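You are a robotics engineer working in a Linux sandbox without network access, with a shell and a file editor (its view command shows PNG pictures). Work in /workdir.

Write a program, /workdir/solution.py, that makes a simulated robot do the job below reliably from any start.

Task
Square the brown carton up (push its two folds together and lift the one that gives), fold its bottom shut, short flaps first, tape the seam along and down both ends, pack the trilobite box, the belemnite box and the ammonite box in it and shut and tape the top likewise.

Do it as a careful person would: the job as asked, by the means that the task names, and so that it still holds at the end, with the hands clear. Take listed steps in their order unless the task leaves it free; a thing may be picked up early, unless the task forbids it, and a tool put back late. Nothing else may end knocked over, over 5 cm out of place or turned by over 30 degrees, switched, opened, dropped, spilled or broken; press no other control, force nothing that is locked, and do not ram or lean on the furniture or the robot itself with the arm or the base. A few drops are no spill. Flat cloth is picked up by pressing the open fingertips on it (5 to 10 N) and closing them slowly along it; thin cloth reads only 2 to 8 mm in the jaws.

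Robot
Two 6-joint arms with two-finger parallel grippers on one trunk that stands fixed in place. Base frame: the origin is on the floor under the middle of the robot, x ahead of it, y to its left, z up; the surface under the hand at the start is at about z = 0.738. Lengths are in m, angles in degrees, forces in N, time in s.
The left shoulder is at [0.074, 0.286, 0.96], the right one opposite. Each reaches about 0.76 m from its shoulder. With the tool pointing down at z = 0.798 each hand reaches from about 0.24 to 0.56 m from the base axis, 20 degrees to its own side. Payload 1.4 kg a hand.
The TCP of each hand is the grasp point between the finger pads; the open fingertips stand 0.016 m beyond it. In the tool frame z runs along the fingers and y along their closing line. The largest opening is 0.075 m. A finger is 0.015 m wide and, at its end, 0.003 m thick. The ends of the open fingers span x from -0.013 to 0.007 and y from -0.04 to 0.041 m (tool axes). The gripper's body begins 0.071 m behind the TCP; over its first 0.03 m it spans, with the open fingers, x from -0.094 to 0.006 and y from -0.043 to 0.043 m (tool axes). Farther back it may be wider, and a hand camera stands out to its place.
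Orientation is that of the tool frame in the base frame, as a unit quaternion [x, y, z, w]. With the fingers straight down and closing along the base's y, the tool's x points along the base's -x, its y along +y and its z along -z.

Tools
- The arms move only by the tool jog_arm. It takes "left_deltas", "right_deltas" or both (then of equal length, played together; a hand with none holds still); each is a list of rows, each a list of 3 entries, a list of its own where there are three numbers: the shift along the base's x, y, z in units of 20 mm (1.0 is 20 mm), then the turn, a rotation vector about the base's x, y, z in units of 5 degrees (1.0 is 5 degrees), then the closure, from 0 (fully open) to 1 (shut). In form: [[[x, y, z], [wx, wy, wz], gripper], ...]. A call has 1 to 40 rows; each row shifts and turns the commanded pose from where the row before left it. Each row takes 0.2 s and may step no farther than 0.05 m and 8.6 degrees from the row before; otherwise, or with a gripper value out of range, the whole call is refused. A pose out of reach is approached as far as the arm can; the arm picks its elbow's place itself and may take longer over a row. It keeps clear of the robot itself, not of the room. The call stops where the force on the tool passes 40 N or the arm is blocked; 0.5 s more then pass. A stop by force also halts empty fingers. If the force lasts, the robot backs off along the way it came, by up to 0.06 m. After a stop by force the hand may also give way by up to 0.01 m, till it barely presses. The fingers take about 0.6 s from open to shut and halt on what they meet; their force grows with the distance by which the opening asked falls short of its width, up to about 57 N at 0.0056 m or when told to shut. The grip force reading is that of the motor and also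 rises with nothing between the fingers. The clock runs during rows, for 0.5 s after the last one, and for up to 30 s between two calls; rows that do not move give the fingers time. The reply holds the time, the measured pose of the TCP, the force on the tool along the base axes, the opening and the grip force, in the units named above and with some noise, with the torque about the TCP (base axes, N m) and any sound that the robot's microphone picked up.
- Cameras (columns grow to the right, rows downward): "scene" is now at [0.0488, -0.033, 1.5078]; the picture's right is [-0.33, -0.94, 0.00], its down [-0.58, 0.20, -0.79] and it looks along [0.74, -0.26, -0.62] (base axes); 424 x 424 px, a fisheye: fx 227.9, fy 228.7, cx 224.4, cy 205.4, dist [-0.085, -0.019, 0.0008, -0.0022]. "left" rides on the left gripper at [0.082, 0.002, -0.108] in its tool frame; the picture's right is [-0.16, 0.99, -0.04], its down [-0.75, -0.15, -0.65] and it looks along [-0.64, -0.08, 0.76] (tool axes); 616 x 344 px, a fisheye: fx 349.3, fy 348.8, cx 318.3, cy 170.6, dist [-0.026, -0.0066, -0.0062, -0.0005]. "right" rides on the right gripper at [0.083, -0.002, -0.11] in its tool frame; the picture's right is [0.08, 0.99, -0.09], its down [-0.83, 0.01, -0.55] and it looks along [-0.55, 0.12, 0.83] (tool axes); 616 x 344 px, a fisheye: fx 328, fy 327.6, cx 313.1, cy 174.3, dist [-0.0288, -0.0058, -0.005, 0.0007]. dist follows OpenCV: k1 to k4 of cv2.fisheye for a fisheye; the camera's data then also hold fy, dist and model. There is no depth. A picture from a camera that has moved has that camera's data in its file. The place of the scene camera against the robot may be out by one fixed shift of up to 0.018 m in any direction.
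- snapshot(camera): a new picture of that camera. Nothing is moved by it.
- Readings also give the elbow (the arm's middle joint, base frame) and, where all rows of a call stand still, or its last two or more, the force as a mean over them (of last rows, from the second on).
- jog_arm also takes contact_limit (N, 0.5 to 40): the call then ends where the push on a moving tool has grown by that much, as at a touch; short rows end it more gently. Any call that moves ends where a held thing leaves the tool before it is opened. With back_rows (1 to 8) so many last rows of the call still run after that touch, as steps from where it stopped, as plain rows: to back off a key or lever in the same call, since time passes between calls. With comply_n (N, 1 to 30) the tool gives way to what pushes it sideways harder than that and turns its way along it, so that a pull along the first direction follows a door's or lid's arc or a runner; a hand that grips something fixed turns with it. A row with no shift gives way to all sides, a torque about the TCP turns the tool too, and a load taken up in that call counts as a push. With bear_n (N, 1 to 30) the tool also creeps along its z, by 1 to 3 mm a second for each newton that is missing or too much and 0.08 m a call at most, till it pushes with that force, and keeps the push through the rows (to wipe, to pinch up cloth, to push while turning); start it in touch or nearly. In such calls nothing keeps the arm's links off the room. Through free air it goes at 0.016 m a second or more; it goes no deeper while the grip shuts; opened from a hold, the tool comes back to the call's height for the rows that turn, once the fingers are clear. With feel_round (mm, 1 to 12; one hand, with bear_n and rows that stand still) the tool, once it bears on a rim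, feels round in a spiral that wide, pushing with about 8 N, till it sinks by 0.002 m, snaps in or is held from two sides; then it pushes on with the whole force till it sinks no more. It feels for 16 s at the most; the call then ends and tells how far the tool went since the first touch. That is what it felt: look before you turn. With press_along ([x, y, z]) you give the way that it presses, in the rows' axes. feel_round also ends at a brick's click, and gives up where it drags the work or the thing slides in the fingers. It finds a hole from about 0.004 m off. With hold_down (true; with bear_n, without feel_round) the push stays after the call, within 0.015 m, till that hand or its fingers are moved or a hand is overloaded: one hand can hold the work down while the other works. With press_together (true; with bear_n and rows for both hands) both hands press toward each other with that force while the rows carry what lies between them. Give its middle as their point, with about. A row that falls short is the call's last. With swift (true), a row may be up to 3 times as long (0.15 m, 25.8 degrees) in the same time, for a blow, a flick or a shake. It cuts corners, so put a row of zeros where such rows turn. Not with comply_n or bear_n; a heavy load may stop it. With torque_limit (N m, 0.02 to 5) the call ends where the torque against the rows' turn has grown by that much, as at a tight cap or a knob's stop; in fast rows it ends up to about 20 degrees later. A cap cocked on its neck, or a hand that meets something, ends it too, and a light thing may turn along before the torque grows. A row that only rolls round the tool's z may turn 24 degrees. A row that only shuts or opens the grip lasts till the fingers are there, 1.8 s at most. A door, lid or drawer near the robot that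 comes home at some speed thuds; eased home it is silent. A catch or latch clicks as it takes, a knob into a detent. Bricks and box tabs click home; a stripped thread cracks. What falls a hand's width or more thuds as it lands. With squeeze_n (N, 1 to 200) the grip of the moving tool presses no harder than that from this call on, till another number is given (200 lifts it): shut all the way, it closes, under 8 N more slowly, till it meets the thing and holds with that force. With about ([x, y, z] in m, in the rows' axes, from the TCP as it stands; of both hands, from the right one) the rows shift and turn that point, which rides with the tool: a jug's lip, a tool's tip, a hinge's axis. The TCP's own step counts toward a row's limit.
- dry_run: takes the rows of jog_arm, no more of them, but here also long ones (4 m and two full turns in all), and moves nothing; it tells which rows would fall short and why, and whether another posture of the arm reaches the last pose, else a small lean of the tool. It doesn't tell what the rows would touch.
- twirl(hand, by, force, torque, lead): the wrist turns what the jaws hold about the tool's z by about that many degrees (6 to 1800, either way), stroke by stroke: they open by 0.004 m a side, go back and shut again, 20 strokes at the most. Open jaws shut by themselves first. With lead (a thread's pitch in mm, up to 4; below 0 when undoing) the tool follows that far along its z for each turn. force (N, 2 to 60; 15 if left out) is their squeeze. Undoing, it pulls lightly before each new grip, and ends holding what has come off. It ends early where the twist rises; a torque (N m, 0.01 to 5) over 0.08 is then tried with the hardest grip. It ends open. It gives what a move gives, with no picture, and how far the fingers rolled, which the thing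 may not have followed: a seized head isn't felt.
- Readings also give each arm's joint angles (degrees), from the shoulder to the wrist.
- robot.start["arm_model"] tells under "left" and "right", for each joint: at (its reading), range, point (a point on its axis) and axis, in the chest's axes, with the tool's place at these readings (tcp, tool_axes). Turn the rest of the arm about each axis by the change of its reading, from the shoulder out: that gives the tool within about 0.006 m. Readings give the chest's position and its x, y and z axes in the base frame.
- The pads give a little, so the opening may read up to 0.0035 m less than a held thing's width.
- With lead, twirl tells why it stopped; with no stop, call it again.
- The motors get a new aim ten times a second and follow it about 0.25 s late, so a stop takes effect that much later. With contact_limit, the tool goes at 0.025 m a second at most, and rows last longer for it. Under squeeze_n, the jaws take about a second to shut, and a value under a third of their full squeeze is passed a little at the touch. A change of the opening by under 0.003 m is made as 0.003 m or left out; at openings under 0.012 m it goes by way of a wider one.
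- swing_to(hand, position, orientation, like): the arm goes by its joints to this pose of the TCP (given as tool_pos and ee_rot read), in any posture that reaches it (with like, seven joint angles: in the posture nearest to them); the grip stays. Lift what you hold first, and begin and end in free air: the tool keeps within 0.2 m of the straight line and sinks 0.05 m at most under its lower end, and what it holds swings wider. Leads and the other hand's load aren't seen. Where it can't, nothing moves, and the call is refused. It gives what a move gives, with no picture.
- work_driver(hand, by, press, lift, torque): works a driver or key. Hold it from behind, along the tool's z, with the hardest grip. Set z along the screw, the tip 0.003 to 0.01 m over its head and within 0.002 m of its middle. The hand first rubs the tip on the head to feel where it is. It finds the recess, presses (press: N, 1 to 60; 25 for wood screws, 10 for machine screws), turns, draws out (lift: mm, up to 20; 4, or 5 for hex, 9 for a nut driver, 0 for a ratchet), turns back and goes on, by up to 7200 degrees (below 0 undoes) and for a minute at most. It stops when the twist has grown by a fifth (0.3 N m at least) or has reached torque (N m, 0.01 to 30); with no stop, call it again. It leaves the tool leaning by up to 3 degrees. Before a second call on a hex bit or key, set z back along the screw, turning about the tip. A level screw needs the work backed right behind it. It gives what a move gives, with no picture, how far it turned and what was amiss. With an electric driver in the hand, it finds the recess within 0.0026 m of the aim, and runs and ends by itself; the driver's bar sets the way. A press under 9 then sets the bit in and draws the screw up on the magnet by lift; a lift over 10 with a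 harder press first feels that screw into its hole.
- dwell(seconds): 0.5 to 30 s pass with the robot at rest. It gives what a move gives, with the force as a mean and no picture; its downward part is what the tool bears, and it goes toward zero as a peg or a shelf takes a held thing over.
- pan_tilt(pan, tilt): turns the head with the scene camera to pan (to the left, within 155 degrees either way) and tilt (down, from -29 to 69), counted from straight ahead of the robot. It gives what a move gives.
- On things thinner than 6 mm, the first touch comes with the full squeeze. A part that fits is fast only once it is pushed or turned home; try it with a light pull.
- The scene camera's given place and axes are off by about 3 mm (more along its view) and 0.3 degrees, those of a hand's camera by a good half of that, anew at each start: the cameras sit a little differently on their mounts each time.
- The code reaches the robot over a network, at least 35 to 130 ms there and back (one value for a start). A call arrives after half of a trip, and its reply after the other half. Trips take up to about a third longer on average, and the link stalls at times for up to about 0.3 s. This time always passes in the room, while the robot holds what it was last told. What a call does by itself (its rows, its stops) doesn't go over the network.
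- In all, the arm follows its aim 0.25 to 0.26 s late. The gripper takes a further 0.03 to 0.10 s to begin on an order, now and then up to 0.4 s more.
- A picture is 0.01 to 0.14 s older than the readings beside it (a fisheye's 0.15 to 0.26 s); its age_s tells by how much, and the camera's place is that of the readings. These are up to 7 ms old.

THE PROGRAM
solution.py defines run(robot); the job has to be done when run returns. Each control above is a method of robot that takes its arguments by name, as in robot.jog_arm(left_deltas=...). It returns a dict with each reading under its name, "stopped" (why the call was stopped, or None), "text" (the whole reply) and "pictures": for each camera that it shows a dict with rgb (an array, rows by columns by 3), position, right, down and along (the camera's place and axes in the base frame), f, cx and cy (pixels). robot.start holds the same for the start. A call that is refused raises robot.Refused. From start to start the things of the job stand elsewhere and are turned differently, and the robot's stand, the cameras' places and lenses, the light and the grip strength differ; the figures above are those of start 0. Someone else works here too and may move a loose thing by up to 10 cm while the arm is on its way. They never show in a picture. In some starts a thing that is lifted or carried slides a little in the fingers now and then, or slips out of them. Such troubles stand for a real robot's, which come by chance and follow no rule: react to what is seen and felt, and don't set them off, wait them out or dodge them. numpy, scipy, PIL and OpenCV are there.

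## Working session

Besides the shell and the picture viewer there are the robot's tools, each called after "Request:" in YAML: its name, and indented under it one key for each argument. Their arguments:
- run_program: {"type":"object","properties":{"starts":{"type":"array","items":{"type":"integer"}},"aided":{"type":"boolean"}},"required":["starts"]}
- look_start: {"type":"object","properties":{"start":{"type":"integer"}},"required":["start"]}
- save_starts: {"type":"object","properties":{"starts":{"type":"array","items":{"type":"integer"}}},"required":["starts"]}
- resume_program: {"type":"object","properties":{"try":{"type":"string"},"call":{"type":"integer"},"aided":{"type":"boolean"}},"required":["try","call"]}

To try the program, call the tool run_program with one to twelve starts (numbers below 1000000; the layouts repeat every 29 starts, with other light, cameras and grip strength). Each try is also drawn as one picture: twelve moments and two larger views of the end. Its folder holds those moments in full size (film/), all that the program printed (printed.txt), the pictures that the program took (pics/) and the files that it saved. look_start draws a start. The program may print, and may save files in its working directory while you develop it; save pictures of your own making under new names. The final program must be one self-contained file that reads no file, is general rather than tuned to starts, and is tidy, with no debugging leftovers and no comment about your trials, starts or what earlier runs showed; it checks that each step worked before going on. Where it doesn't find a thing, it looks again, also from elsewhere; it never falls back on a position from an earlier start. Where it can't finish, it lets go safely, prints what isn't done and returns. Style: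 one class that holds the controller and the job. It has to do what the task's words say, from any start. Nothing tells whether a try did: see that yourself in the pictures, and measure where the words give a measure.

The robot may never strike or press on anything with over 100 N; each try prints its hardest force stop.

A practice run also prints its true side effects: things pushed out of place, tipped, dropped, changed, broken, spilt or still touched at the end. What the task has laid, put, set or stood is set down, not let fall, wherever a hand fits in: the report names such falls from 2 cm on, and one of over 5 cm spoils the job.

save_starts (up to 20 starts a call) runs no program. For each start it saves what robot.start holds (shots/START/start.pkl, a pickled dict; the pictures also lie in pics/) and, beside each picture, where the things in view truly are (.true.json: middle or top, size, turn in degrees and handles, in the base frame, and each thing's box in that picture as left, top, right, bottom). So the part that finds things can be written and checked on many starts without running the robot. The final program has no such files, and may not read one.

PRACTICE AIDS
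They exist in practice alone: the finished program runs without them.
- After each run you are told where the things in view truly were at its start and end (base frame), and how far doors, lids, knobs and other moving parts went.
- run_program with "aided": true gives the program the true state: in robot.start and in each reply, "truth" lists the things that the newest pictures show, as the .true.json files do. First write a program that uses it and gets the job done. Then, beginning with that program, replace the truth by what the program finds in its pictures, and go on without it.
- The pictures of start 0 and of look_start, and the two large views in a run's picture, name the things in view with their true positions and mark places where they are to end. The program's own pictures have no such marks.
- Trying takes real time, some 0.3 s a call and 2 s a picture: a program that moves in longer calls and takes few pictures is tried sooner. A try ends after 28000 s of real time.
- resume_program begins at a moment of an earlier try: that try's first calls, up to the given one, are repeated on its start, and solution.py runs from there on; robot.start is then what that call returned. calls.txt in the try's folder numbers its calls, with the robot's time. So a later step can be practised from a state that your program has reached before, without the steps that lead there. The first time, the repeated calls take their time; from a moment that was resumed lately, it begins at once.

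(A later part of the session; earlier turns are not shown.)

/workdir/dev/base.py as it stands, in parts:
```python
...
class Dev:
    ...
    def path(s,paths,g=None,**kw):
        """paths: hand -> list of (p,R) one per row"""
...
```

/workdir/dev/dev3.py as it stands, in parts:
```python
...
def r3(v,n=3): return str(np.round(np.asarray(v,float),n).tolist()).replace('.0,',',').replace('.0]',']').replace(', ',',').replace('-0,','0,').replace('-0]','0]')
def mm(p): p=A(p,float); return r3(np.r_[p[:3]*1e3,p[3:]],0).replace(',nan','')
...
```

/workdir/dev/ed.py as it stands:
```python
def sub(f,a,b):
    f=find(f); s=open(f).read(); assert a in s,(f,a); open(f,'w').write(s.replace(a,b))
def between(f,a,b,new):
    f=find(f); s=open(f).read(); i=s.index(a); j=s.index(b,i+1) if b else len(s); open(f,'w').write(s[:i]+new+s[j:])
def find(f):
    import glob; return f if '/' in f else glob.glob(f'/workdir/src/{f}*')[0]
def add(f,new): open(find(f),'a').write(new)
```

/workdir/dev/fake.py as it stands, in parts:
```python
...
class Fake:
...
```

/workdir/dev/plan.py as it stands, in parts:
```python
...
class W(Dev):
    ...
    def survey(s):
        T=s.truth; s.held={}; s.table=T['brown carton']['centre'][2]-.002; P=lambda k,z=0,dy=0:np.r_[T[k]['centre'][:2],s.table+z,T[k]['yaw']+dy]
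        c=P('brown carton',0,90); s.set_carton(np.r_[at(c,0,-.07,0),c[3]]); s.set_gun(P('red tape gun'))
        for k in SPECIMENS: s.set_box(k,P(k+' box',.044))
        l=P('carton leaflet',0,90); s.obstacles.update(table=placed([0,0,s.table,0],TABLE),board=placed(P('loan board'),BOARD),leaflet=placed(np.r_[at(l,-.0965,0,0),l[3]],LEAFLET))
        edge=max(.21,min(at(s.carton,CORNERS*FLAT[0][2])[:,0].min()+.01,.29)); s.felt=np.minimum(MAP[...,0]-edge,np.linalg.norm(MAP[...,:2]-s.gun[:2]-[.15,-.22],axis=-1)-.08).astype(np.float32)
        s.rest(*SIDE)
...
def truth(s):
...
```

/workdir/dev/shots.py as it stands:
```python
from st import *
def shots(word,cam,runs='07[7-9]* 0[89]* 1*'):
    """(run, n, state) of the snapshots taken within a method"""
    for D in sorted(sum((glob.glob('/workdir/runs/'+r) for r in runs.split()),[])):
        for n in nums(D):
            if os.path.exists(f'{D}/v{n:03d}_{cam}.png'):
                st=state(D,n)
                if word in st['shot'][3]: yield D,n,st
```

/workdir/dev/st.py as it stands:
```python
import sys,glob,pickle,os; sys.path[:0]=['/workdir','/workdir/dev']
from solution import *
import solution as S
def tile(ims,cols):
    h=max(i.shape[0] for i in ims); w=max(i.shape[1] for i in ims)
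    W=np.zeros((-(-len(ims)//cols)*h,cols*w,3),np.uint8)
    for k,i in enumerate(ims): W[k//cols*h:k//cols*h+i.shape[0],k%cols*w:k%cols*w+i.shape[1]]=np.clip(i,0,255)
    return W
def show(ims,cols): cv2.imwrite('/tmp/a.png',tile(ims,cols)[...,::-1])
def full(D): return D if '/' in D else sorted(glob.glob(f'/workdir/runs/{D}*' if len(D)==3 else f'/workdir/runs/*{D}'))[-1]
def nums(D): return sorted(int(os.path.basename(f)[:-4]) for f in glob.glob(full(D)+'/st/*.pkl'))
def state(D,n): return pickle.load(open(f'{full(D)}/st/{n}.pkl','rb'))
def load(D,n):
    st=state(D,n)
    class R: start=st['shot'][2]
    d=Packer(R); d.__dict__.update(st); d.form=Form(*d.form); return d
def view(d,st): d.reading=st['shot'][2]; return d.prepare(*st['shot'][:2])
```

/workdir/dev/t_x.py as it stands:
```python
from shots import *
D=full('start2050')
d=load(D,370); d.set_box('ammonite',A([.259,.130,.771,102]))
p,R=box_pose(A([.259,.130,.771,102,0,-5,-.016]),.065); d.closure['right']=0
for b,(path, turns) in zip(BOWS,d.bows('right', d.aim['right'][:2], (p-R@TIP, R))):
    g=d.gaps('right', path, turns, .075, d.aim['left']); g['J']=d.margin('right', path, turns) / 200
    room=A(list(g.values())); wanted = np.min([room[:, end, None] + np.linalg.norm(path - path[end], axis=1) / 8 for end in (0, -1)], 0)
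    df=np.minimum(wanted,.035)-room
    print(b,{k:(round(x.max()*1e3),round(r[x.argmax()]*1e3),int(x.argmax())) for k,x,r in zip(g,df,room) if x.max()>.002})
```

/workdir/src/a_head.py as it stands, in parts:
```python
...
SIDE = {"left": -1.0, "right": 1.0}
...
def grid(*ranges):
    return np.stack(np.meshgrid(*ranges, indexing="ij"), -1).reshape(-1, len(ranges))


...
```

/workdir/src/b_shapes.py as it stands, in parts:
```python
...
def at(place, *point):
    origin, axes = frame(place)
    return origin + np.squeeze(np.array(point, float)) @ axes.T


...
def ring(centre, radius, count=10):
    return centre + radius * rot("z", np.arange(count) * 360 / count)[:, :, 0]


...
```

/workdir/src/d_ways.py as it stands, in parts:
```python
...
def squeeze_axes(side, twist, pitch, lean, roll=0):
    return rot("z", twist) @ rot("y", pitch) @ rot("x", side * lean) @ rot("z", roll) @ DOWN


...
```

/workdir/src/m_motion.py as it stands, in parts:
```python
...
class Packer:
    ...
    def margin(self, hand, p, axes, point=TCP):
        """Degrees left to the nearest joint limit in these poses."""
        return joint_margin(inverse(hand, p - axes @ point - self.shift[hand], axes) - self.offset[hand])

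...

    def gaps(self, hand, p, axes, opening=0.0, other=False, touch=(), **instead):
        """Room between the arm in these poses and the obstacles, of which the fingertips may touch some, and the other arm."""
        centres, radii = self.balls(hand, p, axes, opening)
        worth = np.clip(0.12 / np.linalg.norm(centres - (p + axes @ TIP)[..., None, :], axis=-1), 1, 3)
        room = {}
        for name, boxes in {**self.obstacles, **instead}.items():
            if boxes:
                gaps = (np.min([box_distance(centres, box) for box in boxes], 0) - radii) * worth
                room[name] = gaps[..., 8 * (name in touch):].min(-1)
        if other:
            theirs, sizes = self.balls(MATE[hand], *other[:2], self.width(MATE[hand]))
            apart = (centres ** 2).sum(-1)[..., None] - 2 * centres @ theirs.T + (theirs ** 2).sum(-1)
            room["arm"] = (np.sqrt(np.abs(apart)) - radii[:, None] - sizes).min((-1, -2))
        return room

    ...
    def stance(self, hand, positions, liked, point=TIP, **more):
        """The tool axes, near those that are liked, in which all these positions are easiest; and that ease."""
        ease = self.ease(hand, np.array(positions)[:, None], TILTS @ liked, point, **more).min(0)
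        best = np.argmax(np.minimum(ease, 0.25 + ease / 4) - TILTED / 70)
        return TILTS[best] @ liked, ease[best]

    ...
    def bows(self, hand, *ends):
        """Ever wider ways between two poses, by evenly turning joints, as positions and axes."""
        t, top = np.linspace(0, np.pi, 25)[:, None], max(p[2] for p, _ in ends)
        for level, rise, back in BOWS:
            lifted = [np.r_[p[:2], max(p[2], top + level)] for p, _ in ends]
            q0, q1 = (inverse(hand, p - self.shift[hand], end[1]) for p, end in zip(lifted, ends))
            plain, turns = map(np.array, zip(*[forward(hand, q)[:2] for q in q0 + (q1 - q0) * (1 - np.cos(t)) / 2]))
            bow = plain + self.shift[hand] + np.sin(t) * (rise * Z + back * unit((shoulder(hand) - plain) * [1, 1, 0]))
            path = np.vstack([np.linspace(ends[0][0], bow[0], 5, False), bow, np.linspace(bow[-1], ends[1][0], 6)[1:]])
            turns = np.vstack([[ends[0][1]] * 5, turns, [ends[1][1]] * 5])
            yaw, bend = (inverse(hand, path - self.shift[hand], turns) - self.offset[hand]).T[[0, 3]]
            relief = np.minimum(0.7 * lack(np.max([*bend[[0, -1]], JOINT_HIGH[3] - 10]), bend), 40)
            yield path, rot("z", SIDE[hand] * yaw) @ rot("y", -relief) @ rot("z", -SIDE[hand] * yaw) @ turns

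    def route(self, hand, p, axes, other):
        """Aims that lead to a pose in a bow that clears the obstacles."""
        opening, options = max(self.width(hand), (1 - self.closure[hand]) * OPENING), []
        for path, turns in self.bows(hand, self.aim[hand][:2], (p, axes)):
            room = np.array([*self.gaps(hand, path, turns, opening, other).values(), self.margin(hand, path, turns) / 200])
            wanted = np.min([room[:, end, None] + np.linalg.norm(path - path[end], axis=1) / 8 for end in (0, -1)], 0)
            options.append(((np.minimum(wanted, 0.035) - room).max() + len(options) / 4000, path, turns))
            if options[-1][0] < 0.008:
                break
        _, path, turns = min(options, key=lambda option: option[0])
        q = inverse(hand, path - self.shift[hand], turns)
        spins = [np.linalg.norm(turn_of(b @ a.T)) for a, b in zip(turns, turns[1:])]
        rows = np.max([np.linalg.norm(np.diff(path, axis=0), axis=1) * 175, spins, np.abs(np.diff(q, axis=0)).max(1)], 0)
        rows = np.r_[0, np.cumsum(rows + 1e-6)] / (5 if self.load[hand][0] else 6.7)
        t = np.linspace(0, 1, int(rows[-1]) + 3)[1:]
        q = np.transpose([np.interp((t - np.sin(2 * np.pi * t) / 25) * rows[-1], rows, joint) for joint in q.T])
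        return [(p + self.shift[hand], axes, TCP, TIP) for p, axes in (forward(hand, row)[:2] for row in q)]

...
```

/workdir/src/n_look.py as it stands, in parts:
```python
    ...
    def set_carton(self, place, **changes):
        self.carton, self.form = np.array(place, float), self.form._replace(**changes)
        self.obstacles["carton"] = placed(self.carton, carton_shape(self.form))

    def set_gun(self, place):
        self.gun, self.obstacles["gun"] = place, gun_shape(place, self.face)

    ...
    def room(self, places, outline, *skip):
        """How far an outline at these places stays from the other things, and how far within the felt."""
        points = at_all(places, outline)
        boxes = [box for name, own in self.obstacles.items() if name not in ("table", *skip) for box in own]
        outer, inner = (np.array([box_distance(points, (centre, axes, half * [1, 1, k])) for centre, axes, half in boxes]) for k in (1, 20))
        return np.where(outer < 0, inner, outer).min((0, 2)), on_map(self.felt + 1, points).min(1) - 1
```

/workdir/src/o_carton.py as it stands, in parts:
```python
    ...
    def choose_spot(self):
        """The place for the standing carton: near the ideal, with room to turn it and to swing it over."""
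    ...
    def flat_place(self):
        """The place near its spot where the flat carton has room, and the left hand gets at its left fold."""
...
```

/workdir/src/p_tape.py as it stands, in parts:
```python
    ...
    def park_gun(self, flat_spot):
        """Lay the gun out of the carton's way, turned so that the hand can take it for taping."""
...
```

```bash
cd /workdir && cat > /tmp/e.py <<'E'
from ed import *
sub('m_','def gaps(self, hand, p, axes, opening=0.0, other=False, touch=(), **instead):','def gaps(self, hand, p, axes, opening=0.0, other=False, touch=(), close=3, **instead):')
sub('m_','''"""Room between the arm in these poses and the obstacles, of which the fingertips may touch some, and the other arm."""''',
 '''"""Room between the arm in these poses and the obstacles and the other arm. The fingertips may come closer, and touch some."""''')
sub('m_','axis=-1), 1, 3)','axis=-1), 1, close)')
sub('m_','np.linspace(0, np.pi, 25)','np.linspace(0, np.pi, 37)')
sub('m_','self.gaps(hand, path, turns, opening, other).values(), self.margin(hand, path, turns) / 200]','self.gaps(hand, path, turns, opening, other, close=1.4).values(), self.margin(hand, path, turns) / 200 + 0.012]')
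E
dev/py /tmp/e.py; dev/re; sed -i 's/d.aim\[.left.\]); g\[.J.\]=d.margin(.right., path, turns) \/ 200/d.aim["left"],close=1.4); g["J"]=d.margin("right",path,turns)\/200+.012/' dev/t_x.py; dev/py dev/t_x.py | head -5;  W=210 dev/lr 093_start2030 30 171 'SWING|settle<[a-oq-z]' | grep -v "settle<prise" | cut -c1-200 | head -100
```

```text
(-1, 0, 0) {'carton': (36, -1, 28)}
(-1, 0.03, 0) {}
(-1, 0.06, 0) {}
(-0.03, 0.03, 0) {'stand': (25, -3, 41)}
(-1, 0.1, 0) {}
31 t61 travel<hover r [421,-654,843] e[-2,-3,-3] w68 
 note 0.9273036 1
34 t64 take_gun<move_gun r [382,-653,761] e[-4,0,0] w68 
35 t65 settle<pick_up r [387,-654,762] e[1,0,1] w68 
36 t66 settle<pick_up r [387,-653,760] e[1,0,-1] w68 
37 t68 jaws<pick_up r [388,-655,760] e[2,-2,-2] w22 NEAR {'r:gun': -18} gun=[444,-636,767,-1,0]
38 t69 take_gun<move_gun r [394,-652,781] e[2,1,-5] w22 gun=[445,-635,804,-1,1]
39 t71 travel<put_down r [415,-660,790] e[1,1,4] w22 gun=[456,-626,816,19,0]
40 t72 put_down<put_gun r [411,-662,766] e[3,0,5] w22 gun=[458,-626,776,20,0]
41 t73 let_go<put_down r [415,-660,743] e[1,1,-3] w22 gun=[456,-624,767,20,0]
42 t74 jaws<let_go r [406,-643,745] e[-8,17,-1] w66 
43 t76 put_down<put_gun r [424,-660,835] e[11,0,-2] w66 
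44 t77 travel<hover r [446,-648,846] e[4,2,0] w66 
 note 0.92572236 1
47 t84 travel<flank l [432,-203,787] e[-7,1,-1] | r [396,-481,787] e[-1,0,-1] 
 seen [421,-347] -9 moved 5 q0.95 err[5,-5]0
49 t86 hug l [434,-208,751] e[-8,0,3] F[1,-2,-6] | r [397,-485,753] e[-3,0,5] F[2,0,-8] C=[416,-342,744,-9,2]
50 t90 hug l [390,-272,807] e[2,-1,-1] | r [421,-548,808] e[8,2,0] C=[410,-393,744,5,0] gun=[457,-629,767,19,0]
 seen [412,-392] 7 moved 22 q0.81 err[2,1]2
52 t92 travel<flank l [395,-244,775] e[1,9,-13] | r [434,-525,787] e[4,7,-1] 
 seen [415,-396] 7 moved 5 q0.79 err[5,-3]2
54 t94 hug l [399,-252,749] e[1,5,1] F[0,-2,-6] | r [434,-531,755] e[2,5,7] F[0,-1,-7] 
55 t97 hug l [388,-273,803] e[0,-2,-5] | r [416,-547,809] e[4,2,1] C=[401,-404,744,5,0] gun=[457,-640,767,20,0]
 seen [405,-405] 6 moved 7 q0.76 err[4,-1]1
57 t99 travel<flank l [388,-222,758] e[2,4,-4] | r [424,-583,767] e[0,2,5] 
 seen [409,-404] 6 moved 4 q0.78 err[7,0]0
59 t101 feel_table<prise l [386,-217,736] e[-1,9,-1] F[0,-3,-5] | r [420,-578,758] e[-4,8,21] F[2,-1,-11] NEAR {'r:gun': -40} C=[401,-403,744,6,0] gun=[456,-638,770,20,9]
60 t102 feel_table<prise l [387,-220,742] e[1,6,-3] | r [426,-583,757] e[3,3,11] NEAR {'r:gun': -24} gun=[458,-643,767,20,0]
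61 t103 hug<prise l [389,-227,739] e[3,0,8] | r [426,-580,755] e[3,4,9] NEAR {'r:gun': -23}
64 t106 hug<prise l [390,-248,743] e[3,-12,12] F[0,-2,0] | r [420,-556,744] e[-3,18,-1] F[0,1,0] NEAR {'r:gun': -21} C=[403,-414,745,6,2] gun=[459,-648,767,18,0]
 note 0.31 0.00555 0.00722
65 t107 hug<prise l [390,-228,764] e[4,-1,-3] | r [422,-584,760] e[-2,1,-8] NEAR {'r:gun': -23} C=[402,-414,744,6,0]
 seen [409,-415] 7 moved 11 q0.76 err[7,-1]1
! prise False 
67 t109 travel<flank l [381,-236,752] e[-6,0,-10] | r [432,-594,768] e[1,1,6] 
 seen [409,-415] 7 moved 0 q0.74 err[7,-1]1
69 t111 feel_table<prise l [380,-235,739] e[-7,0,1] F[0,-2,-4] | r [428,-589,759] e[-3,6,22] F[2,-1,-10] NEAR {'r:gun': -44} gun=[459,-645,770,18,9]
70 t112 feel_table<prise l [385,-242,750] e[-2,-6,5] | r [434,-594,760] e[3,1,14] NEAR {'r:gun': -32} gun=[460,-650,767,17,0]
71 t114 hug<prise l [386,-244,741] e[-1,-6,10] | r [432,-587,753] e[1,6,8] NEAR {'r:gun': -33} gun=[460,-649,767,17,1]
74 t116 hug<prise l [389,-263,746] e[1,-16,15] F[0,-1,0] | r [419,-554,742] e[-11,30,-3] F[0,-1,1] NEAR {'r:gun': -37} C=[400,-432,744,9,1] gun=[463,-660,767,17,0]
 note 0.293 0.00889 0.00484
75 t118 hug<prise l [390,-235,760] e[3,2,-7] | r [435,-601,775] e[4,-7,8] NEAR {'r:gun': -36} C=[400,-432,744,9,0]
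 seen [407,-431] 10 moved 17 q0.72 err[6,1]1
! prise False 
77 t121 travel<flank l [382,-295,793] e[0,-1,5] | r [430,-569,782] e[-1,0,-6] 
 seen [407,-434] 9 moved 3 q0.70 err[6,-2]-0
79 t123 hug l [382,-293,746] e[-3,3,-2] F[0,-1,-5] | r [426,-573,741] e[-3,-1,-7] F[0,0,-3] NEAR {'r:gun': 0}
80 t126 hug l [390,-270,805] e[2,1,-3] | r [414,-548,808] e[2,2,0] NEAR {'r:gun': 0} C=[395,-412,744,4,0]
 seen [401,-419] 5 moved 9 q0.79 err[6,-6]1
82 t128 travel<flank l [386,-236,759] e[1,2,-3] | r [419,-600,763] e[2,-1,1] 
 seen [403,-415] 4 moved 4 q0.75 err[8,-3]0
84 t130 feel_table<prise l [384,-234,739] e[-1,4,1] F[0,-2,-5] | r [413,-600,735] e[-4,-1,-3] F[0,0,-3] NEAR {'r:gun': -26}
85 t131 feel_table<prise l [388,-239,747] e[3,0,2] | r [422,-606,755] e[5,-7,9] NEAR {'r:gun': -18}
86 t132 hug<prise l [390,-244,745] e[4,-4,14] | r [415,-594,741] e[-2,3,-6] NEAR {'r:gun': -18} C=[395,-414,744,4,0]
89 t136 hug<prise l [384,-270,752] e[-2,-21,21] F[0,-1,0] | r [410,-561,744] e[-6,27,-2] F[0,-1,2] NEAR {'r:gun': -22} C=[396,-424,744,4,0]
 note 0.293 0.0148 0.00705
90 t137 hug<prise l [390,-240,762] e[4,0,-5] | r [419,-602,773] e[2,-4,6] NEAR {'r:gun': -19} C=[394,-413,744,3,0]
 seen [401,-417] 3 moved 3 q0.75 err[7,-4]0
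! prise False 
92 t138 travel<flank l [395,-235,765] e[3,1,3] | r [407,-594,754] e[-4,4,-9] 
 seen [401,-413] 3 moved 4 q0.76 err[7,0]0
94 t140 feel_table<prise l [390,-231,739] e[-1,5,1] F[0,-1,-4] | r [409,-601,732] e[-2,-3,-6] F[0,0,-2] NEAR {'r:gun': -12}
95 t141 feel_table<prise l [398,-241,755] e[6,-5,10] | r [410,-598,743] e[-1,0,-3] NEAR {'r:gun': -11}
96 t142 hug<prise l [393,-239,740] e[1,-1,9] | r [411,-595,741] e[0,1,-4] NEAR {'r:gun': -13}
99 t145 hug<prise l [394,-245,741] e[2,2,10] F[1,-6,-3] | r [407,-586,742] e[-3,0,-2] F[0,3,0] NEAR {'r:gun': -19} C=[394,-412,744,3,0]
 note 0.341 0.00398 0.00505
100 t147 hug<prise l [398,-242,742] e[6,-4,10] | r [413,-599,747] e[2,-4,1] NEAR {'r:gun': -17} C=[394,-413,744,3,0]
103 t150 hug<prise l [394,-245,741] e[2,2,10] F[1,-6,-3] | r [407,-585,740] e[-3,1,-5] F[0,3,1] NEAR {'r:gun': -18} C=[394,-412,744,3,0]
 note 0.341 0.0043 0.00319
104 t151 hug<prise l [398,-241,741] e[6,-3,9] | r [413,-599,750] e[3,-3,2] NEAR {'r:gun': -15} C=[395,-412,744,3,0]
107 t154 hug<prise l [395,-247,743] e[2,0,11] F[1,-5,-3] | r [409,-587,744] e[-1,-1,-5] F[0,3,1] NEAR {'r:gun': -13} C=[395,-414,744,2,0]
 note 0.34 0.00548 0.00645
108 t158 unfold<prise l [396,-245,741] e[4,2,4] F[0,-7,-2] | r [411,-565,848] e[3,-28,-3] F[0,10,-3] NEAR {'r:gun': -8} C=[400,-403,797,1,18]
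 note 0.00287
109 t159 unfold<prise l [397,-245,741] e[4,2,4] F[0,-4,-2] | r [403,-587,742] e[-7,-1,-6] F[1,4,2] NEAR {'r:gun': -12} C=[397,-413,744,0,0]
110 t160 hug<prise l [397,-237,764] e[5,0,-3] | r [406,-595,756] e[-5,1,-11] NEAR {'r:gun': -10} C=[398,-413,744,1,0]
 seen [405,-414] 1 moved 5 sk-88 q0.77 err[7,-1]0
! prise False 
112 t162 travel<flank l [399,-230,751] e[-3,4,-11] | r [407,-595,761] e[-2,1,-1] 
 seen [405,-414] 1 moved 1 sk-88 q0.79 err[7,-1]0
114 t164 feel_table<prise l [402,-230,740] e[0,3,2] F[0,-3,-5] | r [406,-595,737] e[-3,1,-1] F[0,0,-3] NEAR {'r:gun': -8}
115 t165 feel_table<prise l [402,-234,743] e[0,0,-3] | r [406,-593,742] e[-2,3,-5] 
116 t166 hug<prise l [405,-238,740] e[3,-2,9] | r [410,-593,748] e[1,1,0] NEAR {'r:gun': -3}
 STOP row 3 (right hand): the force on the tool passed its limit at 40 N (the readings are from after the stop); the commande 
121 t170 hug<prise l [406,-240,741] e[4,4,10] F[0,0,0] | r [407,-590,748] e[-1,-6,0] F[0,0,0] NEAR {'r:gun': -9} C=[398,-410,744,0,0] gun=[464,-660,767,16,0]
 note 0.35 0.00391 0.0108
122 t172 hug<prise l [406,-236,770] e[4,-2,2] | r [406,-594,765] e[-2,1,-2] C=[398,-407,744,0,0]
 seen [404,-409] -1 moved 6 sk-88 q0.79 err[7,-2]-1
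! prise False 
124 t173 travel<flank l [409,-226,764] e[2,3,2] | r [399,-586,758] e[-2,4,-5] 
 seen [404,-409] -1 moved 0 sk-88 q0.80 err[7,-2]-1
126 t175 feel_table<prise l [405,-220,738] e[-1,8,0] F[1,-3,-5] | r [400,-592,740] e[-1,-2,2] F[0,1,-4] 
127 t176 feel_table<prise l [408,-224,745] e[2,4,-1] | r [400,-589,745] e[-1,1,-1] 
128 t177 hug<prise l [410,-232,741] e[3,-1,10] | r [400,-588,741] e[-1,1,-2] 
131 t180 hug<prise l [410,-238,743] e[4,2,11] F[1,-6,-3] | r [397,-577,741] e[-4,2,-2] F[0,3,0] C=[400,-404,744,-2,0]
 note 0.339 0.00549 0.00358
132 t181 hug<prise l [414,-234,742] e[7,-3,10] | r [403,-593,745] e[2,-5,1] C=[401,-404,744,-1,0]
135 t184 hug<prise l [410,-239,742] e[3,0,11] F[1,-5,-3] | r [397,-578,741] e[-5,1,-4] F[0,3,1] C=[401,-406,744,-1,0]
 note 0.339 0.00529 0.00343
136 t185 hug<prise l [413,-235,741] e[6,-4,10] | r [405,-595,746] e[4,-6,0] C=[402,-406,744,-1,0]
```

```bash
cd /workdir && cat src/o_carton.py
```

```text
    # ------------------------------------------------------------------ the carton between two fingertips

    def grasp(self):
        return HUGS[self.form.rim if self.form.posture == "standing" else self.form.posture]

    def outline(self):
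        x, y, _ = np.abs([centre + (CORNERS * half) @ axes.T for centre, axes, half in carton_shape(self.form)]).max((0, 1))
        return np.vstack([border(x, y, 0.008, 7), CORNERS[1::2] * [x, y, 0.008]])

    def contact(self, hand, place, half, gap=0.0):
        """Where a fingertip is at this gap from the card, of which a wide one leads upward, and the way it presses."""
        way = -Z if self.form.posture == "flat" and half < 0.15 else SIDE[hand] * frame(place)[1][:, 1]
        return at(place, -SIDE[hand] * half * Y) - min(gap, 0.027) * way + lack(0.027, gap) * Z, way

    def hug(self, half, *stops, trims=None, step=0.02, turn=6.0):
        """Lead both fingertips through stops: the place between them, the hands' axes, their gap to the card, their force."""
        paths = {hand: [] for hand in SIDE}
        for place, axes, gap, force in stops:
            for hand, path in paths.items():
                p, way = self.contact(hand, place, half, gap)
                path.append((p + (trims[hand] * Z if trims else 0), axes[hand], force * way))
        return self.sweep(paths, step=step, turn=turn)

    def flank(self, half, place, axes, gap=0.04):
        """Bring the shut fingertips near the card and look; return by how much the carton's place differs."""
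        before, self.closure = self.carton, {hand: 1.0 for hand in SIDE}
        contacts = {hand: self.contact(hand, place, half, gap) for hand in SIDE}
        self.travel({hand: (p + 0.025 * (1 + way[2]) * Z, axes[hand]) for hand, (p, way) in contacts.items()})
        self.track()
        return self.carton - before

    def feel_table(self):
        """Touch the felt with both fingertips, to learn their heights."""
        stops = {}
        for hand in SIDE:
            p, axes = self.aimed(hand, TIP)
            low = np.r_[p[:2], self.table + np.abs(axes[2, :2]) @ [0.006, 0.003]]
            stops[hand] = [(low + 0.006 * Z, axes), (low - 0.002 * Z, axes, -3 * Z)]
        self.sweep(stops, step=0.006)
        for hand in SIDE:
            self.shift[hand] = self.shift[hand] - np.clip(self.miss(hand)[2] - 0.001, -0.008, 0.008) * Z
        self.sweep({hand: own[:1] for hand, own in stops.items()})

    def plan_shove(self, goal):
        """The squeeze that takes the carton nearest to a goal: its ease, half its width, the places and hands' axes on the way."""
        way, shape, (*size, height, _) = goal - self.carton, carton_shape(self.form), self.grasp()
        t = np.linspace(0, 1, int(max(abs(way[3]) / 10, np.linalg.norm(way[:2]) / 0.025)) + 2)[:, None]
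        courses = [self.carton + way * np.minimum(t * [k, k, 1, j], 1) - np.minimum(2 - np.abs(4 * t - 2), 1) * [back, aside, 0, 0]
                   for back, aside in ((0, 0), (0.025, 0), (0, 0.025), (0.025, 0.025), (0.045, 0)) for k, j in ((1, 1), (2.5, 1), (1, 2.5))]
        places = least(courses, [lack(self.room(own, self.outline(), "carton")[0], 0.02).sum() + i / 3000 for i, own in enumerate(courses)])
        best = -np.inf, -1, None, None
        for quarter in range(4):
            first, half = wrap(self.carton[3] + 90 * quarter), size[1 - quarter % 2]
            own = places + [0, 0, height, first - self.carton[3]]
            own = own[np.cumprod(np.abs(own[:, 3] - 5) < 68) > 0]
            if len(own) < 2 or quarter % 2 and (self.form.posture == "lying" or shears(self.form)):
                continue
            axes, eases = {}, {}
            for hand, side in SIDE.items():
                twist = own[:, 3:] + SQUEEZES[:, 0] - SQUEEZES[:, 4] * (own[:, 3:] - first)
                axes[hand], eases[hand] = squeeze_axes(side, twist, *SQUEEZES[:, 1:4].T), np.ones(twist.shape)
                if self.form.posture == "flat":
                    eases[hand][axes[hand][..., 2, 2] > -0.77] = -1
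                for i, place in enumerate(own):
                    alive = eases[hand][i] > -0.1
                    eases[hand][i:, alive] = np.minimum(eases[hand][i, alive], self.ease(
                        hand, self.contact(hand, place, half, 0.003)[0], axes[hand][i, alive], carton=placed(places[i], shape)))
            both = np.min([ease.max(1) for ease in eases.values()], 0)
            scores = t[:len(own), 0] * (1 + abs(way[3]) / 90) + 0.5 * both - 6 * lack(both, 0.2)
            last = scores[1:].argmax() + 1
            if scores[last] > best[0]:
                picks = {hand: np.argmax(np.minimum(eases[hand][last], 0.6) - np.abs(SQUEEZES[:, 1]) / 400
                                         + (axes[hand][0] * self.aim[hand][1]).sum((1, 2)) / 20) for hand in SIDE}
                best = scores[last], both[last], half, [(own[i], {hand: axes[hand][i, picks[hand]] for hand in SIDE}) for i in range(last + 1)]
        return best[1:]

    def shove(self, goal, within=0.02):
        """Move and turn the carton on the table until it is at a place."""
        for _ in range(12):
            if apart(goal - self.carton) < within:
                return
            for target in (goal, self.carton - [0.03, 0, 0, 0], np.r_[(self.carton + IDEAL)[:2] / 2, self.carton[2:]]):
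                ease, half, stops = self.plan_shove(target)
                if ease > -0.1:
                    break
            else:
                raise Trouble("the carton is out of reach")
            end = self.carton + stops[-1][0] - stops[0][0]
            error = self.flank(half, *stops[0])
            if apart(error) < 0.03:
                stops = [(place + error * share, axes) for (place, axes), share in zip(stops, np.linspace(1, 0, len(stops)))]
                force = self.grasp()[3]
                self.hug(half, (*stops[0], 0.012, 0), (*stops[0], 0, 0), (*stops[0], 0, force), step=0.01)
                self.hug(half, *[(*stop, 0, force) for stop in stops + stops[-1:] * 2], *[(*stops[-1], gap, 0) for gap in (0, 0.02, 0.06)])
                self.set_carton(end)
                self.track()
        raise Trouble("the carton can't be brought into place")

    def choose_spot(self):
        """The place for the standing carton: near the ideal, with room to turn it and to swing it over."""
        places = self.places(0.01, [0])
        places[:, 3] = IDEAL[3]
        outline = np.vstack([ring(0.01 * Z, 0.125, 24), ring(0.01 * Z, 0.05), ring(0.12 * Z, 0.17, 16)]) * [0.8, 1, 1]
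        things, felt = self.room(places, outline, "carton", "gun")
        stretch = lack(0.675, np.linalg.norm(places[:, :2] - shoulder("left")[:2], axis=1))
        return least(places, (places - IDEAL)[:, :2] ** 2 @ [32, 12] + 3 * lack(things, 0.05) + 8 * lack(things, 0.025)
                     + 6 * (lack(felt, 0.025) + stretch))

    def flat_place(self):
        """The place near its spot where the flat carton has room, and the left hand gets at its left fold."""
        places = self.places(0.01, range(-25, 11, 5), self.spot, 0.2)
        things, felt = self.room(places, np.vstack([self.outline(), grid([-0.03, 0.03], [0.2], [0.008])]), "carton", "gun")
        cost = (np.linalg.norm(places[:, :2] - at(self.spot, 0.01, -0.04, 0)[:2], axis=1) + np.abs(places[:, 3] + 15) / 400
                + 5 * lack(things, 0.025) + 4 * lack(felt, -0.03))
        places, cost = places[np.argsort(cost)[:900]], np.sort(cost)[:900]
        tips = at_all(places, np.array([[0, 0.14, 0.014], [0, 0.18, 0.006]]))
        ease = np.max([self.ease("left", tips, squeeze_axes(-1, places[:, 3:], pitch, lean), carton=[]).min(1)
                       for pitch in (-12, 0, 12) for lean in (28, 37)], 0)
        return least(places, cost + lack(ease, 0.3))

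    def square_up(self):
        """Push the flat carton's folds together, lift the right one and bend it past square, so that it stays square."""
        goal = self.flat_place()
        self.park_gun(goal)
        for height in (0.0092, 0.0085, 0.01, 0.0075, 0.011, 0.006, 0.0125) * 2:
            self.shove(goal, 0.018)
            if self.prise(height):
                self.overbend()
                if abs(self.form.skew) < 45:
                    return
                self.set_carton(np.r_[at(self.carton, 0, -SHORT / 2, 0), self.carton[3]], posture="flat")
                self.track()
        raise Trouble("the carton doesn't open")

    def prise(self, height):
        """Open the flat carton half way, with a fingertip at this height on its right fold; False if it stays flat."""
        place, half = self.carton, (LONG + SHORT) / 2
        axes = {hand: self.stance(hand, at(place, grid([0], -side * (half + np.array([0.002, 0.011])), [0.006])),
                                  squeeze_axes(side, place[3], 0, 31 - 4 * side), touch=("table", "carton", "board"))[0]
                for hand, side in SIDE.items()}
        if apart(self.flank(half, place, axes, 0.011)) > 0.006:
            return False
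        self.feel_table()
        trims = {"left": -0.006, "right": height - 0.0005}
        for _ in range(4):
            self.hug(half, (place, axes, 0.009, 0), trims=trims, step=0.004)
            self.settle("right", within=0.001, tries=2)
            self.hug(half, (place, axes, 0, 3), trims=trims, step=0.004)
            left, right = (self.pose(hand, TIP)[0][2] - self.table for hand in SIDE)
            shut = self.span()
            held = abs(shut - 2 * half) < 0.01 and left < 0.008 and right < height + 0.0035
            self.note(shut, left, right)
            if not held or abs(right - height) < 0.0016:
                break
            trims["right"] -= 0.6 * np.clip(right - height, -0.005, 0.005)
        if held:
            trims = {"left": -0.004, "right": trims["right"] - 0.008}
            self.set_carton(np.r_[at(place, 0, SHORT / 2, 0), place[3]], posture="lying", skew=-88)
            self.unfold(axes, trims, (6, 12), (10, 14), (12, 21), (15, 19), (20, 13), (27, 10), (35, 8), (42, 7), (50, 6))
            self.note(shut - self.span())
            if 0.018 < shut - self.span() < 0.05:
                self.unfold(axes, trims, *[(angle, 4) for angle in range(55, 96, 5)])
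                return True
            self.unfold(axes, trims, (20, 4), (2, 3))
        self.hug(half, (place + [0, 0, 0.012, 0], axes, 0.01, 0), (place + [0, 0, 0.03, 0], axes, 0.01, 0))
        self.set_carton(place, posture="flat")
        self.track()
        return False

    def span(self):
        return np.linalg.norm(self.pose("left", TIP)[0] - self.pose("right", TIP)[0])

    def unfold(self, axes, trims, *stages):
        """Follow the right fold through these angles, while pushing the folds together with these forces."""
        stops = {hand: [] for hand in SIDE}
        for angle, force in stages:
            left, _, right, _ = at(self.carton, folds(angle))
            stops["left"].append((left + trims["left"] * Z, axes["left"], force * (unit(right - left) * [1, 1, 0] - 0.08 * Z)))
            stops["right"].append((right + trims["right"] * Z, axes["right"], force * unit(left - right)))
        self.sweep(stops)

    def overbend(self):
        """With the right hand alone, bend the opened carton on as far as it goes, and let it spring back."""
        place, (_, axes), hand = self.carton, frame(self.carton), self.aim["right"][1]

        def stop(angle, along, onward=0.0):
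            wall = axes @ rot("x", -angle)
            return (at(place, folds(angle)[2]), axes @ rot("x", -0.6 * np.clip(angle - 95, 0, 35)) @ axes.T @ hand,
                    wall @ [0, along, onward])

        self.move("right", stop(95, 4, 1))
        p, own = self.aimed("left", TIP)
        self.move("left", (p + axes @ [0, 0.012, 0.006], own), (p + axes @ [0, 0.025, 0.07], own))
        self.set_carton(place, skew=0)
        self.rest("left")
        self.move("right", *[stop(angle, 4, 0.6) for angle in range(100, 131, 5)], *[stop(angle, 2.4, 1.4) for angle in (135, 140, 143, 146, 146)])
        self.move("right", stop(146, 3.5, 2.5))
        self.call("dwell", seconds=15)
        self.move("right", *[stop(angle, 1.5, 0.6) for angle in range(140, 85, -6)])
        self.nudge("right", 0.06 * Z, step=0.01)
        self.track()

    def plan_stand(self, place):
        """How easily the carton that lies here is stood up by its top flap; by which hand, through which poses, and where."""
        ways = grid(range(-60, 61, 10), np.arange(-0.06, 0.07, 0.02), (90, -90), (12, 20, 28))
        holds = rot("z", ways[:, 0]) @ rot("y", -90) @ rot("z", ways[:, 2]) @ DOWN
        arms = [0.013 - self.form.rim - FLAP, 0, SHORT + 1.5 * CARD] + ways[:, 1:2] * Y
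        first, options = np.r_[at(place, self.form.rim - WALL / 2, 0, 0), place[3]], []
        *lower, upper = placed(place, carton_shape(self.form))
        for turn in (0, -15, 15, -30, 30):
            goal, poses = self.spot + [0, 0, 0, turn], []
            last = np.r_[at(goal, -SHORT / 2 - CARD, 0, 0), goal[3]]
            for angle, rise in ((0, 0.005), (28, 0.005), (45, 0.02), (60, 0.02), (75, 0.02), (87, 0.016), (87, -0.007), (87, 0.045)):
                edge, axes = frame(first + (last - first) * min(angle / 75, 1))
                poses.append((edge + arms @ (axes @ rot("y", angle)).T + rise * Z, axes @ rot("y", np.maximum(angle, ways[:, 3])) @ holds))
            for hand in SIDE:
                ease = np.min([self.ease(hand, poses[0][0] - back * frame(first)[1][:, 0], poses[0][1], TCP, opening=opening, carton=sides)
                               for back, opening, sides in ((0, 0.04, lower), (0.045, 0.04, lower), (0, 0.09, [upper]))]
                              + [self.ease(hand, *pose, TCP, carton=[]) for pose in poses[1:]], 0)
                score = np.minimum(ease, 0.4 + ease / 5) - np.abs(ways) @ [1 / 500, 1.5, 0, 1 / 300] / 2 - abs(turn) / 200
                options.append((score.max(), hand, [(p[score.argmax()], axes[score.argmax()]) for p, axes in poses], goal))
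        return max(options, key=lambda option: option[0])

    def lying_place(self, turn):
        """The place with this heading, near its spot, where the lying carton has room."""
        places = self.places(0.01, [turn], self.spot, 0.12)
        things, felt = self.room(places, self.outline(), "carton")
        return least(places, np.linalg.norm((places - self.spot)[:, :2] * [2, 1], axis=1) + 8 * lack(things, 0.02) + 4 * lack(felt, -0.04))

    def stand_up(self):
        """Take the lying carton by its top flap and stand it on its far end."""
        for _ in range(7):
            if self.form.posture == "standing":
                return
            ease, hand, poses, goal = self.plan_stand(self.carton)
            if ease < 0.05:
                self.shove(max(map(self.lying_place, (-30, -15, 20, 35)), key=lambda place: self.plan_stand(place)[0]))
                _, hand, poses, goal = self.plan_stand(self.carton)
            before, flap, (p, axes) = self.carton, self.obstacles["carton"][3][0], poses[0]
            self.rest(MATE[hand])
            self.closure[hand] = 0.45
            self.travel({hand: (p - 0.045 * frame(before)[1][:, 0], axes)}, TCP)
            if self.track() > 0.02:
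                continue
            self.move(hand, (p + self.obstacles["carton"][3][0] - flap, axes), point=TCP, step=0.012)
            self.jaws(hand, 0, squeeze_n=12)
            self.move(hand, poses[1], point=TCP, step=0.012, turn=3)
            held = 0.0015 < self.width(hand) and self.move(hand, *poses[2:-1], point=TCP, step=0.009, turn=3, squeeze_n=30)
            self.jaws(hand, 0.03)
            self.nudge(hand, 0.052 * Z if held else -0.03 * frame(before)[1][:, 0], step=0.015)
            self.set_carton(goal, posture="standing", flaps=(0, 0, 0, 0))
            self.rest(hand)
            view = self.look()
            self.track(view)
            if not self.is_open(view):
                self.set_carton(before, posture="lying")
                self.track(view)
        raise Trouble("the carton can't be stood up")

    def lay_down(self):
        """Tip the upended carton over between two fingertips on its short walls, so that its open end faces the robot."""
        half = LONG / 2 + CARD
        arc = np.array([[-0.025, 0.11, 0], [-0.045, 0.14, 15], [-0.06, 0.157, 40], [-0.025, 0.146, 40], [0.01, 0.13, 40], [0.045, 0.097, 40]])
        options = grid(range(-70, -9, 15), range(-20, 41, 15), (30, 40, 52), (-30, 0, 30))
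        for _ in range(5):
            self.shove(self.spot, 0.03)
            places, holds = np.array([np.r_[at(self.carton, x, 0, z), self.carton[3]] for x, z, _ in arc]), {}
            turns = rot("z", self.carton[3]) @ rot("y", arc[:, 2])
            for hand, side in SIDE.items():
                own = rot("y", options[:, 0]) @ squeeze_axes(side, side * options[:, 1], 0, *options[:, 2:].T)
                ease = np.min([self.ease(hand, self.contact(hand, place, half, 0.002)[0], turn @ own,
                                         carton=placed(place, [(TCP, np.eye(3), np.array([0.13, half, 0.11]))]))
                               for place, turn in zip(places, turns)], 0)
                holds[hand] = least(own, np.abs(options - [-55, 20, 40, 0]).sum(1) / 400 - np.minimum(ease, 0.7))
                self.note(hand, ease.max())
            stances = [{hand: turn @ holds[hand] for hand in SIDE} for turn in turns]
            error = self.flank(half, places[0], stances[0])
            if apart(error) > 0.03:
                continue
            stops = list(zip(places + error, stances))
            self.hug(half, (*stops[0], 0.015, 0), (*stops[0], 0, 0), (*stops[0], 0, 9), step=0.01)
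            self.hug(half, *[(*stop, 0, 9) for stop in stops[1:3]], step=0.009, turn=4)
            self.peek()
            self.hug(half, *[(*stop, 0, 9) for stop in stops[3:]], (*stops[-1], 0, 0), (*stops[-1], 0.025, 0), step=0.009)
            self.set_carton(np.r_[at(self.carton, 0.04, 0, 0), self.carton[3]], posture="lying", rim=UPRIGHT)
            self.rest(*SIDE)
            view = self.look()
            self.track(view, posture="standing", flaps=(0, 0, 0, 0))
            if self.is_open(view):
                return
            self.track(view, rim=UPENDED, flaps=(90, 90, 90, 90))
            stripe = self.stripe(view, grid([0], np.linspace(-0.08, 0.08, 9), [UPENDED + CARD]))
            if (stripe > 0.5 * TAPED).sum() < 5 or not self.is_taped():
                return self.track(view, posture="lying", rim=UPRIGHT)
        raise Trouble("the carton can't be tipped over")
```

```bash
cd /workdir && cat dev/all.sh; cat > dev/t_x.py <<'E'
from shots import *
D=full('start2030')
I=[cv2.resize(cv2.imread(f'{D}/v{n:03d}_scene.png')[80:340,60:400,::-1],None,fx=1.9,fy=1.9,interpolation=cv2.INTER_CUBIC) for n in([n for n in nums(D) if os.path.exists(f'{D}/v{n:03d}_scene.png')][0],58)]
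show(I,2)
E
dev/py dev/t_x.py; grep -h "^! \(choose_spot\|flat_place\)" runs/093_start2030/log.txt
```

```text
#!/bin/bash
cd /workdir; (dev/py dev/plan.py $(seq 0 2 28) > /tmp/p0.txt 2>&1 &  dev/py dev/plan.py $(seq 1 2 28) > /tmp/p1.txt 2>&1; wait); sort -n /tmp/p0.txt /tmp/p1.txt | cut -c1-${1:-170}
! choose_spot [450,-340,737,10] 
! flat_place [400,-410,737,5] 
```

View /tmp/a.png

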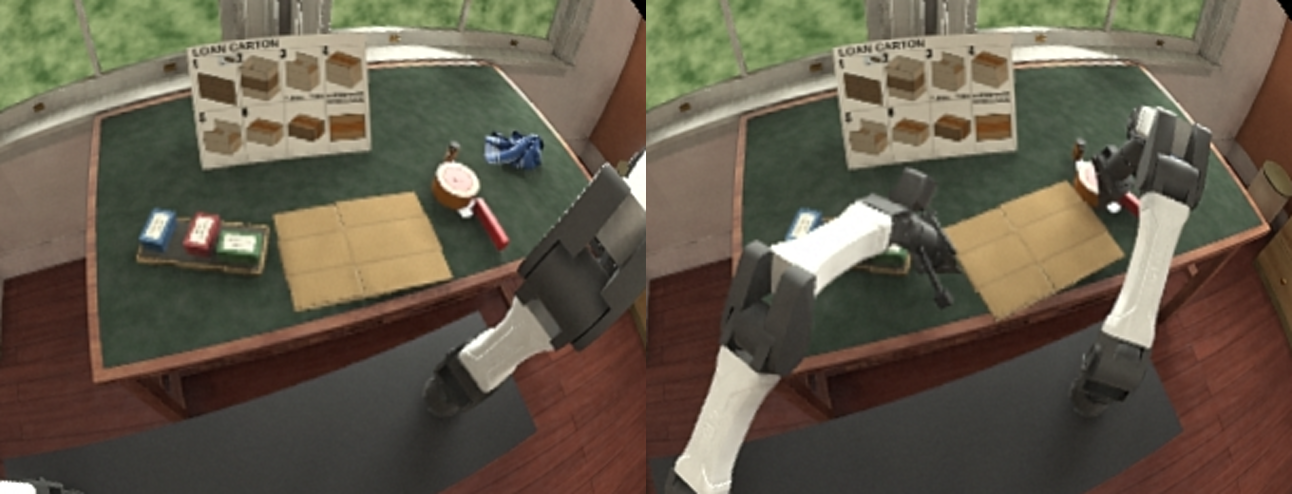

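```bash
cd /workdir && cat dev/plan.py
```

```text
"""plan.py starts : whole job on a kinematic fake with a world that follows the plan"""
from fake import *
from solution import *
class W(Dev):
    def look(s,camera='scene'): return None
    def track(s,*a,**k): s.set_carton(s.carton,**k); return 0
    def is_open(s,v): return s.step!=6
    def stripe(s,*a): return np.ones(11)*(s.step!=6)
    def find_gun(s): return 0
    def miss(s,*a,**k): return np.zeros(3)
    def peek(s,*a): pass
    def width(s,h): return max(Dev.width(s,h),s.held.get(h,0),.002) if hasattr(s,'held') else .075
    def pick_up(s,h,name,w,*a): s.held[h]=np.mean(w); return Dev.pick_up(s,h,name,w,*a)
    def let_go(s,h,o): Dev.let_go(s,h,o); s.held[h]=0
    def spot_boxes(s,*a): return {k:(v,.06) for k,v in s.boxes.items()}
    def note(s,*a):
        if isinstance(a[0],str) and a[0] in SIDE: s.E.append((s.step,'over'+a[0][0],a[1]))
    def pose(s,h,point=TCP): return s.aimed(h,point) if h in s.aim else Dev.pose(s,h,point)
    def recognise(s,*g): s.set_carton(g[-1][0],**g[-1][1]._asdict()); return len(g)-1
    def survey(s):
        T=s.truth; s.held={}; s.table=T['brown carton']['centre'][2]-.002; P=lambda k,z=0,dy=0:np.r_[T[k]['centre'][:2],s.table+z,T[k]['yaw']+dy]
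        c=P('brown carton',0,90); s.set_carton(np.r_[at(c,0,-.07,0),c[3]]); s.set_gun(P('red tape gun'))
        for k in SPECIMENS: s.set_box(k,P(k+' box',.044))
        l=P('carton leaflet',0,90); s.obstacles.update(table=placed([0,0,s.table,0],TABLE),board=placed(P('loan board'),BOARD),leaflet=placed(np.r_[at(l,-.0965,0,0),l[3]],LEAFLET))
        edge=max(.21,min(at(s.carton,CORNERS*FLAT[0][2])[:,0].min()+.01,.29)); s.felt=np.minimum(MAP[...,0]-edge,np.linalg.norm(MAP[...,:2]-s.gun[:2]-[.15,-.22],axis=-1)-.08).astype(np.float32)
        s.rest(*SIDE)
for n,i in (('plan_shove',0),('stance',1),('plan_box',0),('plan_stand',0)):
    def mk(n,i):
        def wrapped(s,*a,**k):
            r=getattr(Dev,n)(s,*a,**k); s.E.append((s.step,n.replace('plan_','')[:5]+(a[0][0] if n=='stance' else a[0][0] if n in('plan_short','plan_long') else r[1][0]+'R'*(r[3] is not None) if n=='plan_box' else r[1][0] if n=='plan_stand' else ''),r[i])); return r
        setattr(W,n,wrapped)
    mk(n,i)
def truth(s):
    st,T=shot(s)
    for o in range(1001,1021):
        if o%29==s: T={**shot(o)[1],**T}
    for D in glob.glob(f'/workdir/runs/*_start*/st'):
        if int(D.split('start')[1][:-3])%29==s and any(k not in T for k in('red tape gun','loan board','carton leaflet')):
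            for f in glob.glob(D+'/1?.pkl')[:3]: T={**pickle.load(open(f,'rb'))['truth'],**T}
    c=T['brown carton']['centre']; B=A([T[k+' box']['centre'][:2] for k in SPECIMENS])
    T.setdefault('red tape gun',dict(centre=[c[0]+.03,c[1]-.38],yaw=0)); T.setdefault('carton leaflet',dict(centre=[c[0]+.34,c[1]-.08],yaw=-90)); T.setdefault('loan board',dict(centre=B.mean(0),yaw=heading(np.linalg.svd(B-B.mean(0))[2][1])))
    return st,{k:dict(v,name=k) for k,v in T.items()}
if __name__=='__main__':
  for s in map(int,sys.argv[1:]):
    try: F=Fake(*truth(s))
    except KeyError: continue
    os.makedirs(f'/tmp/fake/{s}',exist_ok=True); os.chdir(f'/tmp/fake/{s}'); d=W(F); d.E=[]; t=time.process_time(); err=''
    try:
        for d.step,(name,f) in enumerate(d.steps()):
            if not any(w in name for w in os.environ.get('SKIP','').split()): d.log('==',name); f()
    except Trouble as e: err=f'{name}: {e}'
    import re; near={}
    for l in open('log.txt'):
        for k,v in re.findall(r"'(\w:[^']*)': (-\d+)",l):
            k=l.split()[2].split('<')[-1][:7]+k[:5]
            if int(v)<-6 and 'pick_up' not in k and k!='packl:boa': near[k]=min(near.get(k,0),int(v))
    print(s,mm(d.spot[[0,1]]),'t%.0f+%.0f'%(d.reading['t'],time.process_time()-t),'sh%d R%d'%(sum(e[1]=='shove' for e in d.E),sum('R' in e[1] for e in d.E)),*[f'{i}{n}{e:.2f}' for i,n,e in d.E if e<.12 and 'box' not in n or 'stand' in n and e<.15],*[f'{k}{v}' for k,v in near.items()],err,flush=True)
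```

```bash
cd /workdir && cat > dev/t_park.py <<'E'
from plan import *
for s in map(int,sys.argv[1:]):
    F=Fake(*truth(s)); os.chdir('/tmp'); d=W(F); d.E=[]; d.step=0; d.survey(); d.spot=d.choose_spot(); goal=d.flat_place(); g0=d.gun
    d.carry_gun=lambda p:None; d.park_gun(goal); d.set_gun(d.parking); c0=d.carton; d.set_carton(goal); half=.17
    E=[d.stance(hand, at(goal, grid([0], -side * (half + np.array([0.002, 0.011])), [0.006])), squeeze_axes(side, goal[3], 0, 31 - 4 * side), touch=("table", "carton", "board"))[1] for hand,side in SIDE.items()]
    print(s,'spot',mm(d.spot[:2]),'room%.0f'%(1e3*d.room(d.spot[None],ring(.01*Z,.125,24),'carton','gun')[0][0]),'flat',mm(goal[[0,1]]),goal[3],'gun',mm(g0[:2]),'->',mm(d.parking[:2]),d.parking[3],r3(E,2))
E
dev/py dev/t_park.py $(seq 0 28) 2>&1 | sed 's/\.0 / /g'
```

```text
0 spot [430,-290] room15 flat [400,-370] -5 gun [444,-634] -> [474,-624] 20 [0.9,0.97]
1 spot [450,-200] room28 flat [440,-240] -5 gun [401,-421] -> [311,-611] 30 [1,1]
2 spot [450,-200] room29 flat [430,-240] -15 gun [378,-459] -> [328,-609] 30 [0.88,1]
3 spot [450,-200] room44 flat [430,-260] -15 gun [528,-573] -> [478,-623] 20 [1,1]
4 spot [450,-200] room43 flat [430,-260] -15 gun [569,-562] -> [459,-632] 20 [0.78,1]
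5 spot [410,-220] room19 flat [380,-280] -10 gun [294,-609] -> [304,-659] 20 [0.96,1]
6 spot [430,-260] room9 flat [380,-330] -15 gun [284,-607] -> [314,-697] 10 [0.98,1]
7 spot [450,-200] room78 flat [460,-230] -15 gun [393,-624] -> [383,-634] 10 [0.99,1]
8 spot [450,-200] room46 flat [440,-240] -15 gun [401,-507] -> [391,-617] 20 [1,1]
9 spot [450,-210] room44 flat [450,-260] -10 gun [447,-530] -> [437,-640] 20 [0.72,1]
10 spot [450,-220] room49 flat [460,-270] -10 gun [439,-571] -> [409,-641] 20 [0.65,1]
11 spot [450,-200] room95 flat [460,-230] -15 gun [495,-502] -> [525,-532] 30 [1,0.78]
12 spot [450,-260] room27 flat [430,-340] 0 gun [471,-661] -> [401,-691] 10 [0.75,1]
13 spot [450,-200] room68 flat [470,-240] -10 gun [478,-421] -> [388,-611] 30 [1,1]
14 spot [450,-200] room90 flat [460,-230] -15 gun [422,-466] -> [532,-536] 30 [1,1]
15 spot [430,-260] room38 flat [420,-330] -10 gun [447,-665] -> [397,-695] 10 [1,1]
16 spot [400,-210] room3 flat [370,-250] 0 gun [377,-512] -> [387,-622] 20 [1,1]
17 spot [450,-210] room43 flat [430,-270] -15 gun [407,-552] -> [397,-642] 10 [0.68,1]
18 spot [450,-200] room124 flat [460,-230] -15 gun [474,-428] -> [524,-538] 30 [1,0.83]
19 spot [420,-220] room21 flat [410,-250] 0 gun [333,-550] -> [363,-620] 10 [1,1]
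Traceback (most recent call last):
  File "/workdir/dev/t_park.py", line 3, in <module>
    F=Fake(*truth(s)); os.chdir('/tmp'); d=W(F); d.E=[]; d.step=0; d.survey(); d.spot=d.choose_spot(); goal=d.flat_place(); g0=d.gun
            ~~~~~^^^
  File "/workdir/dev/plan.py", line 40, in truth
    c=T['brown carton']['centre']; B=A([T[k+' box']['centre'][:2] for k in SPECIMENS])
      ~^^^^^^^^^^^^^^^^
KeyError: 'brown carton'
```

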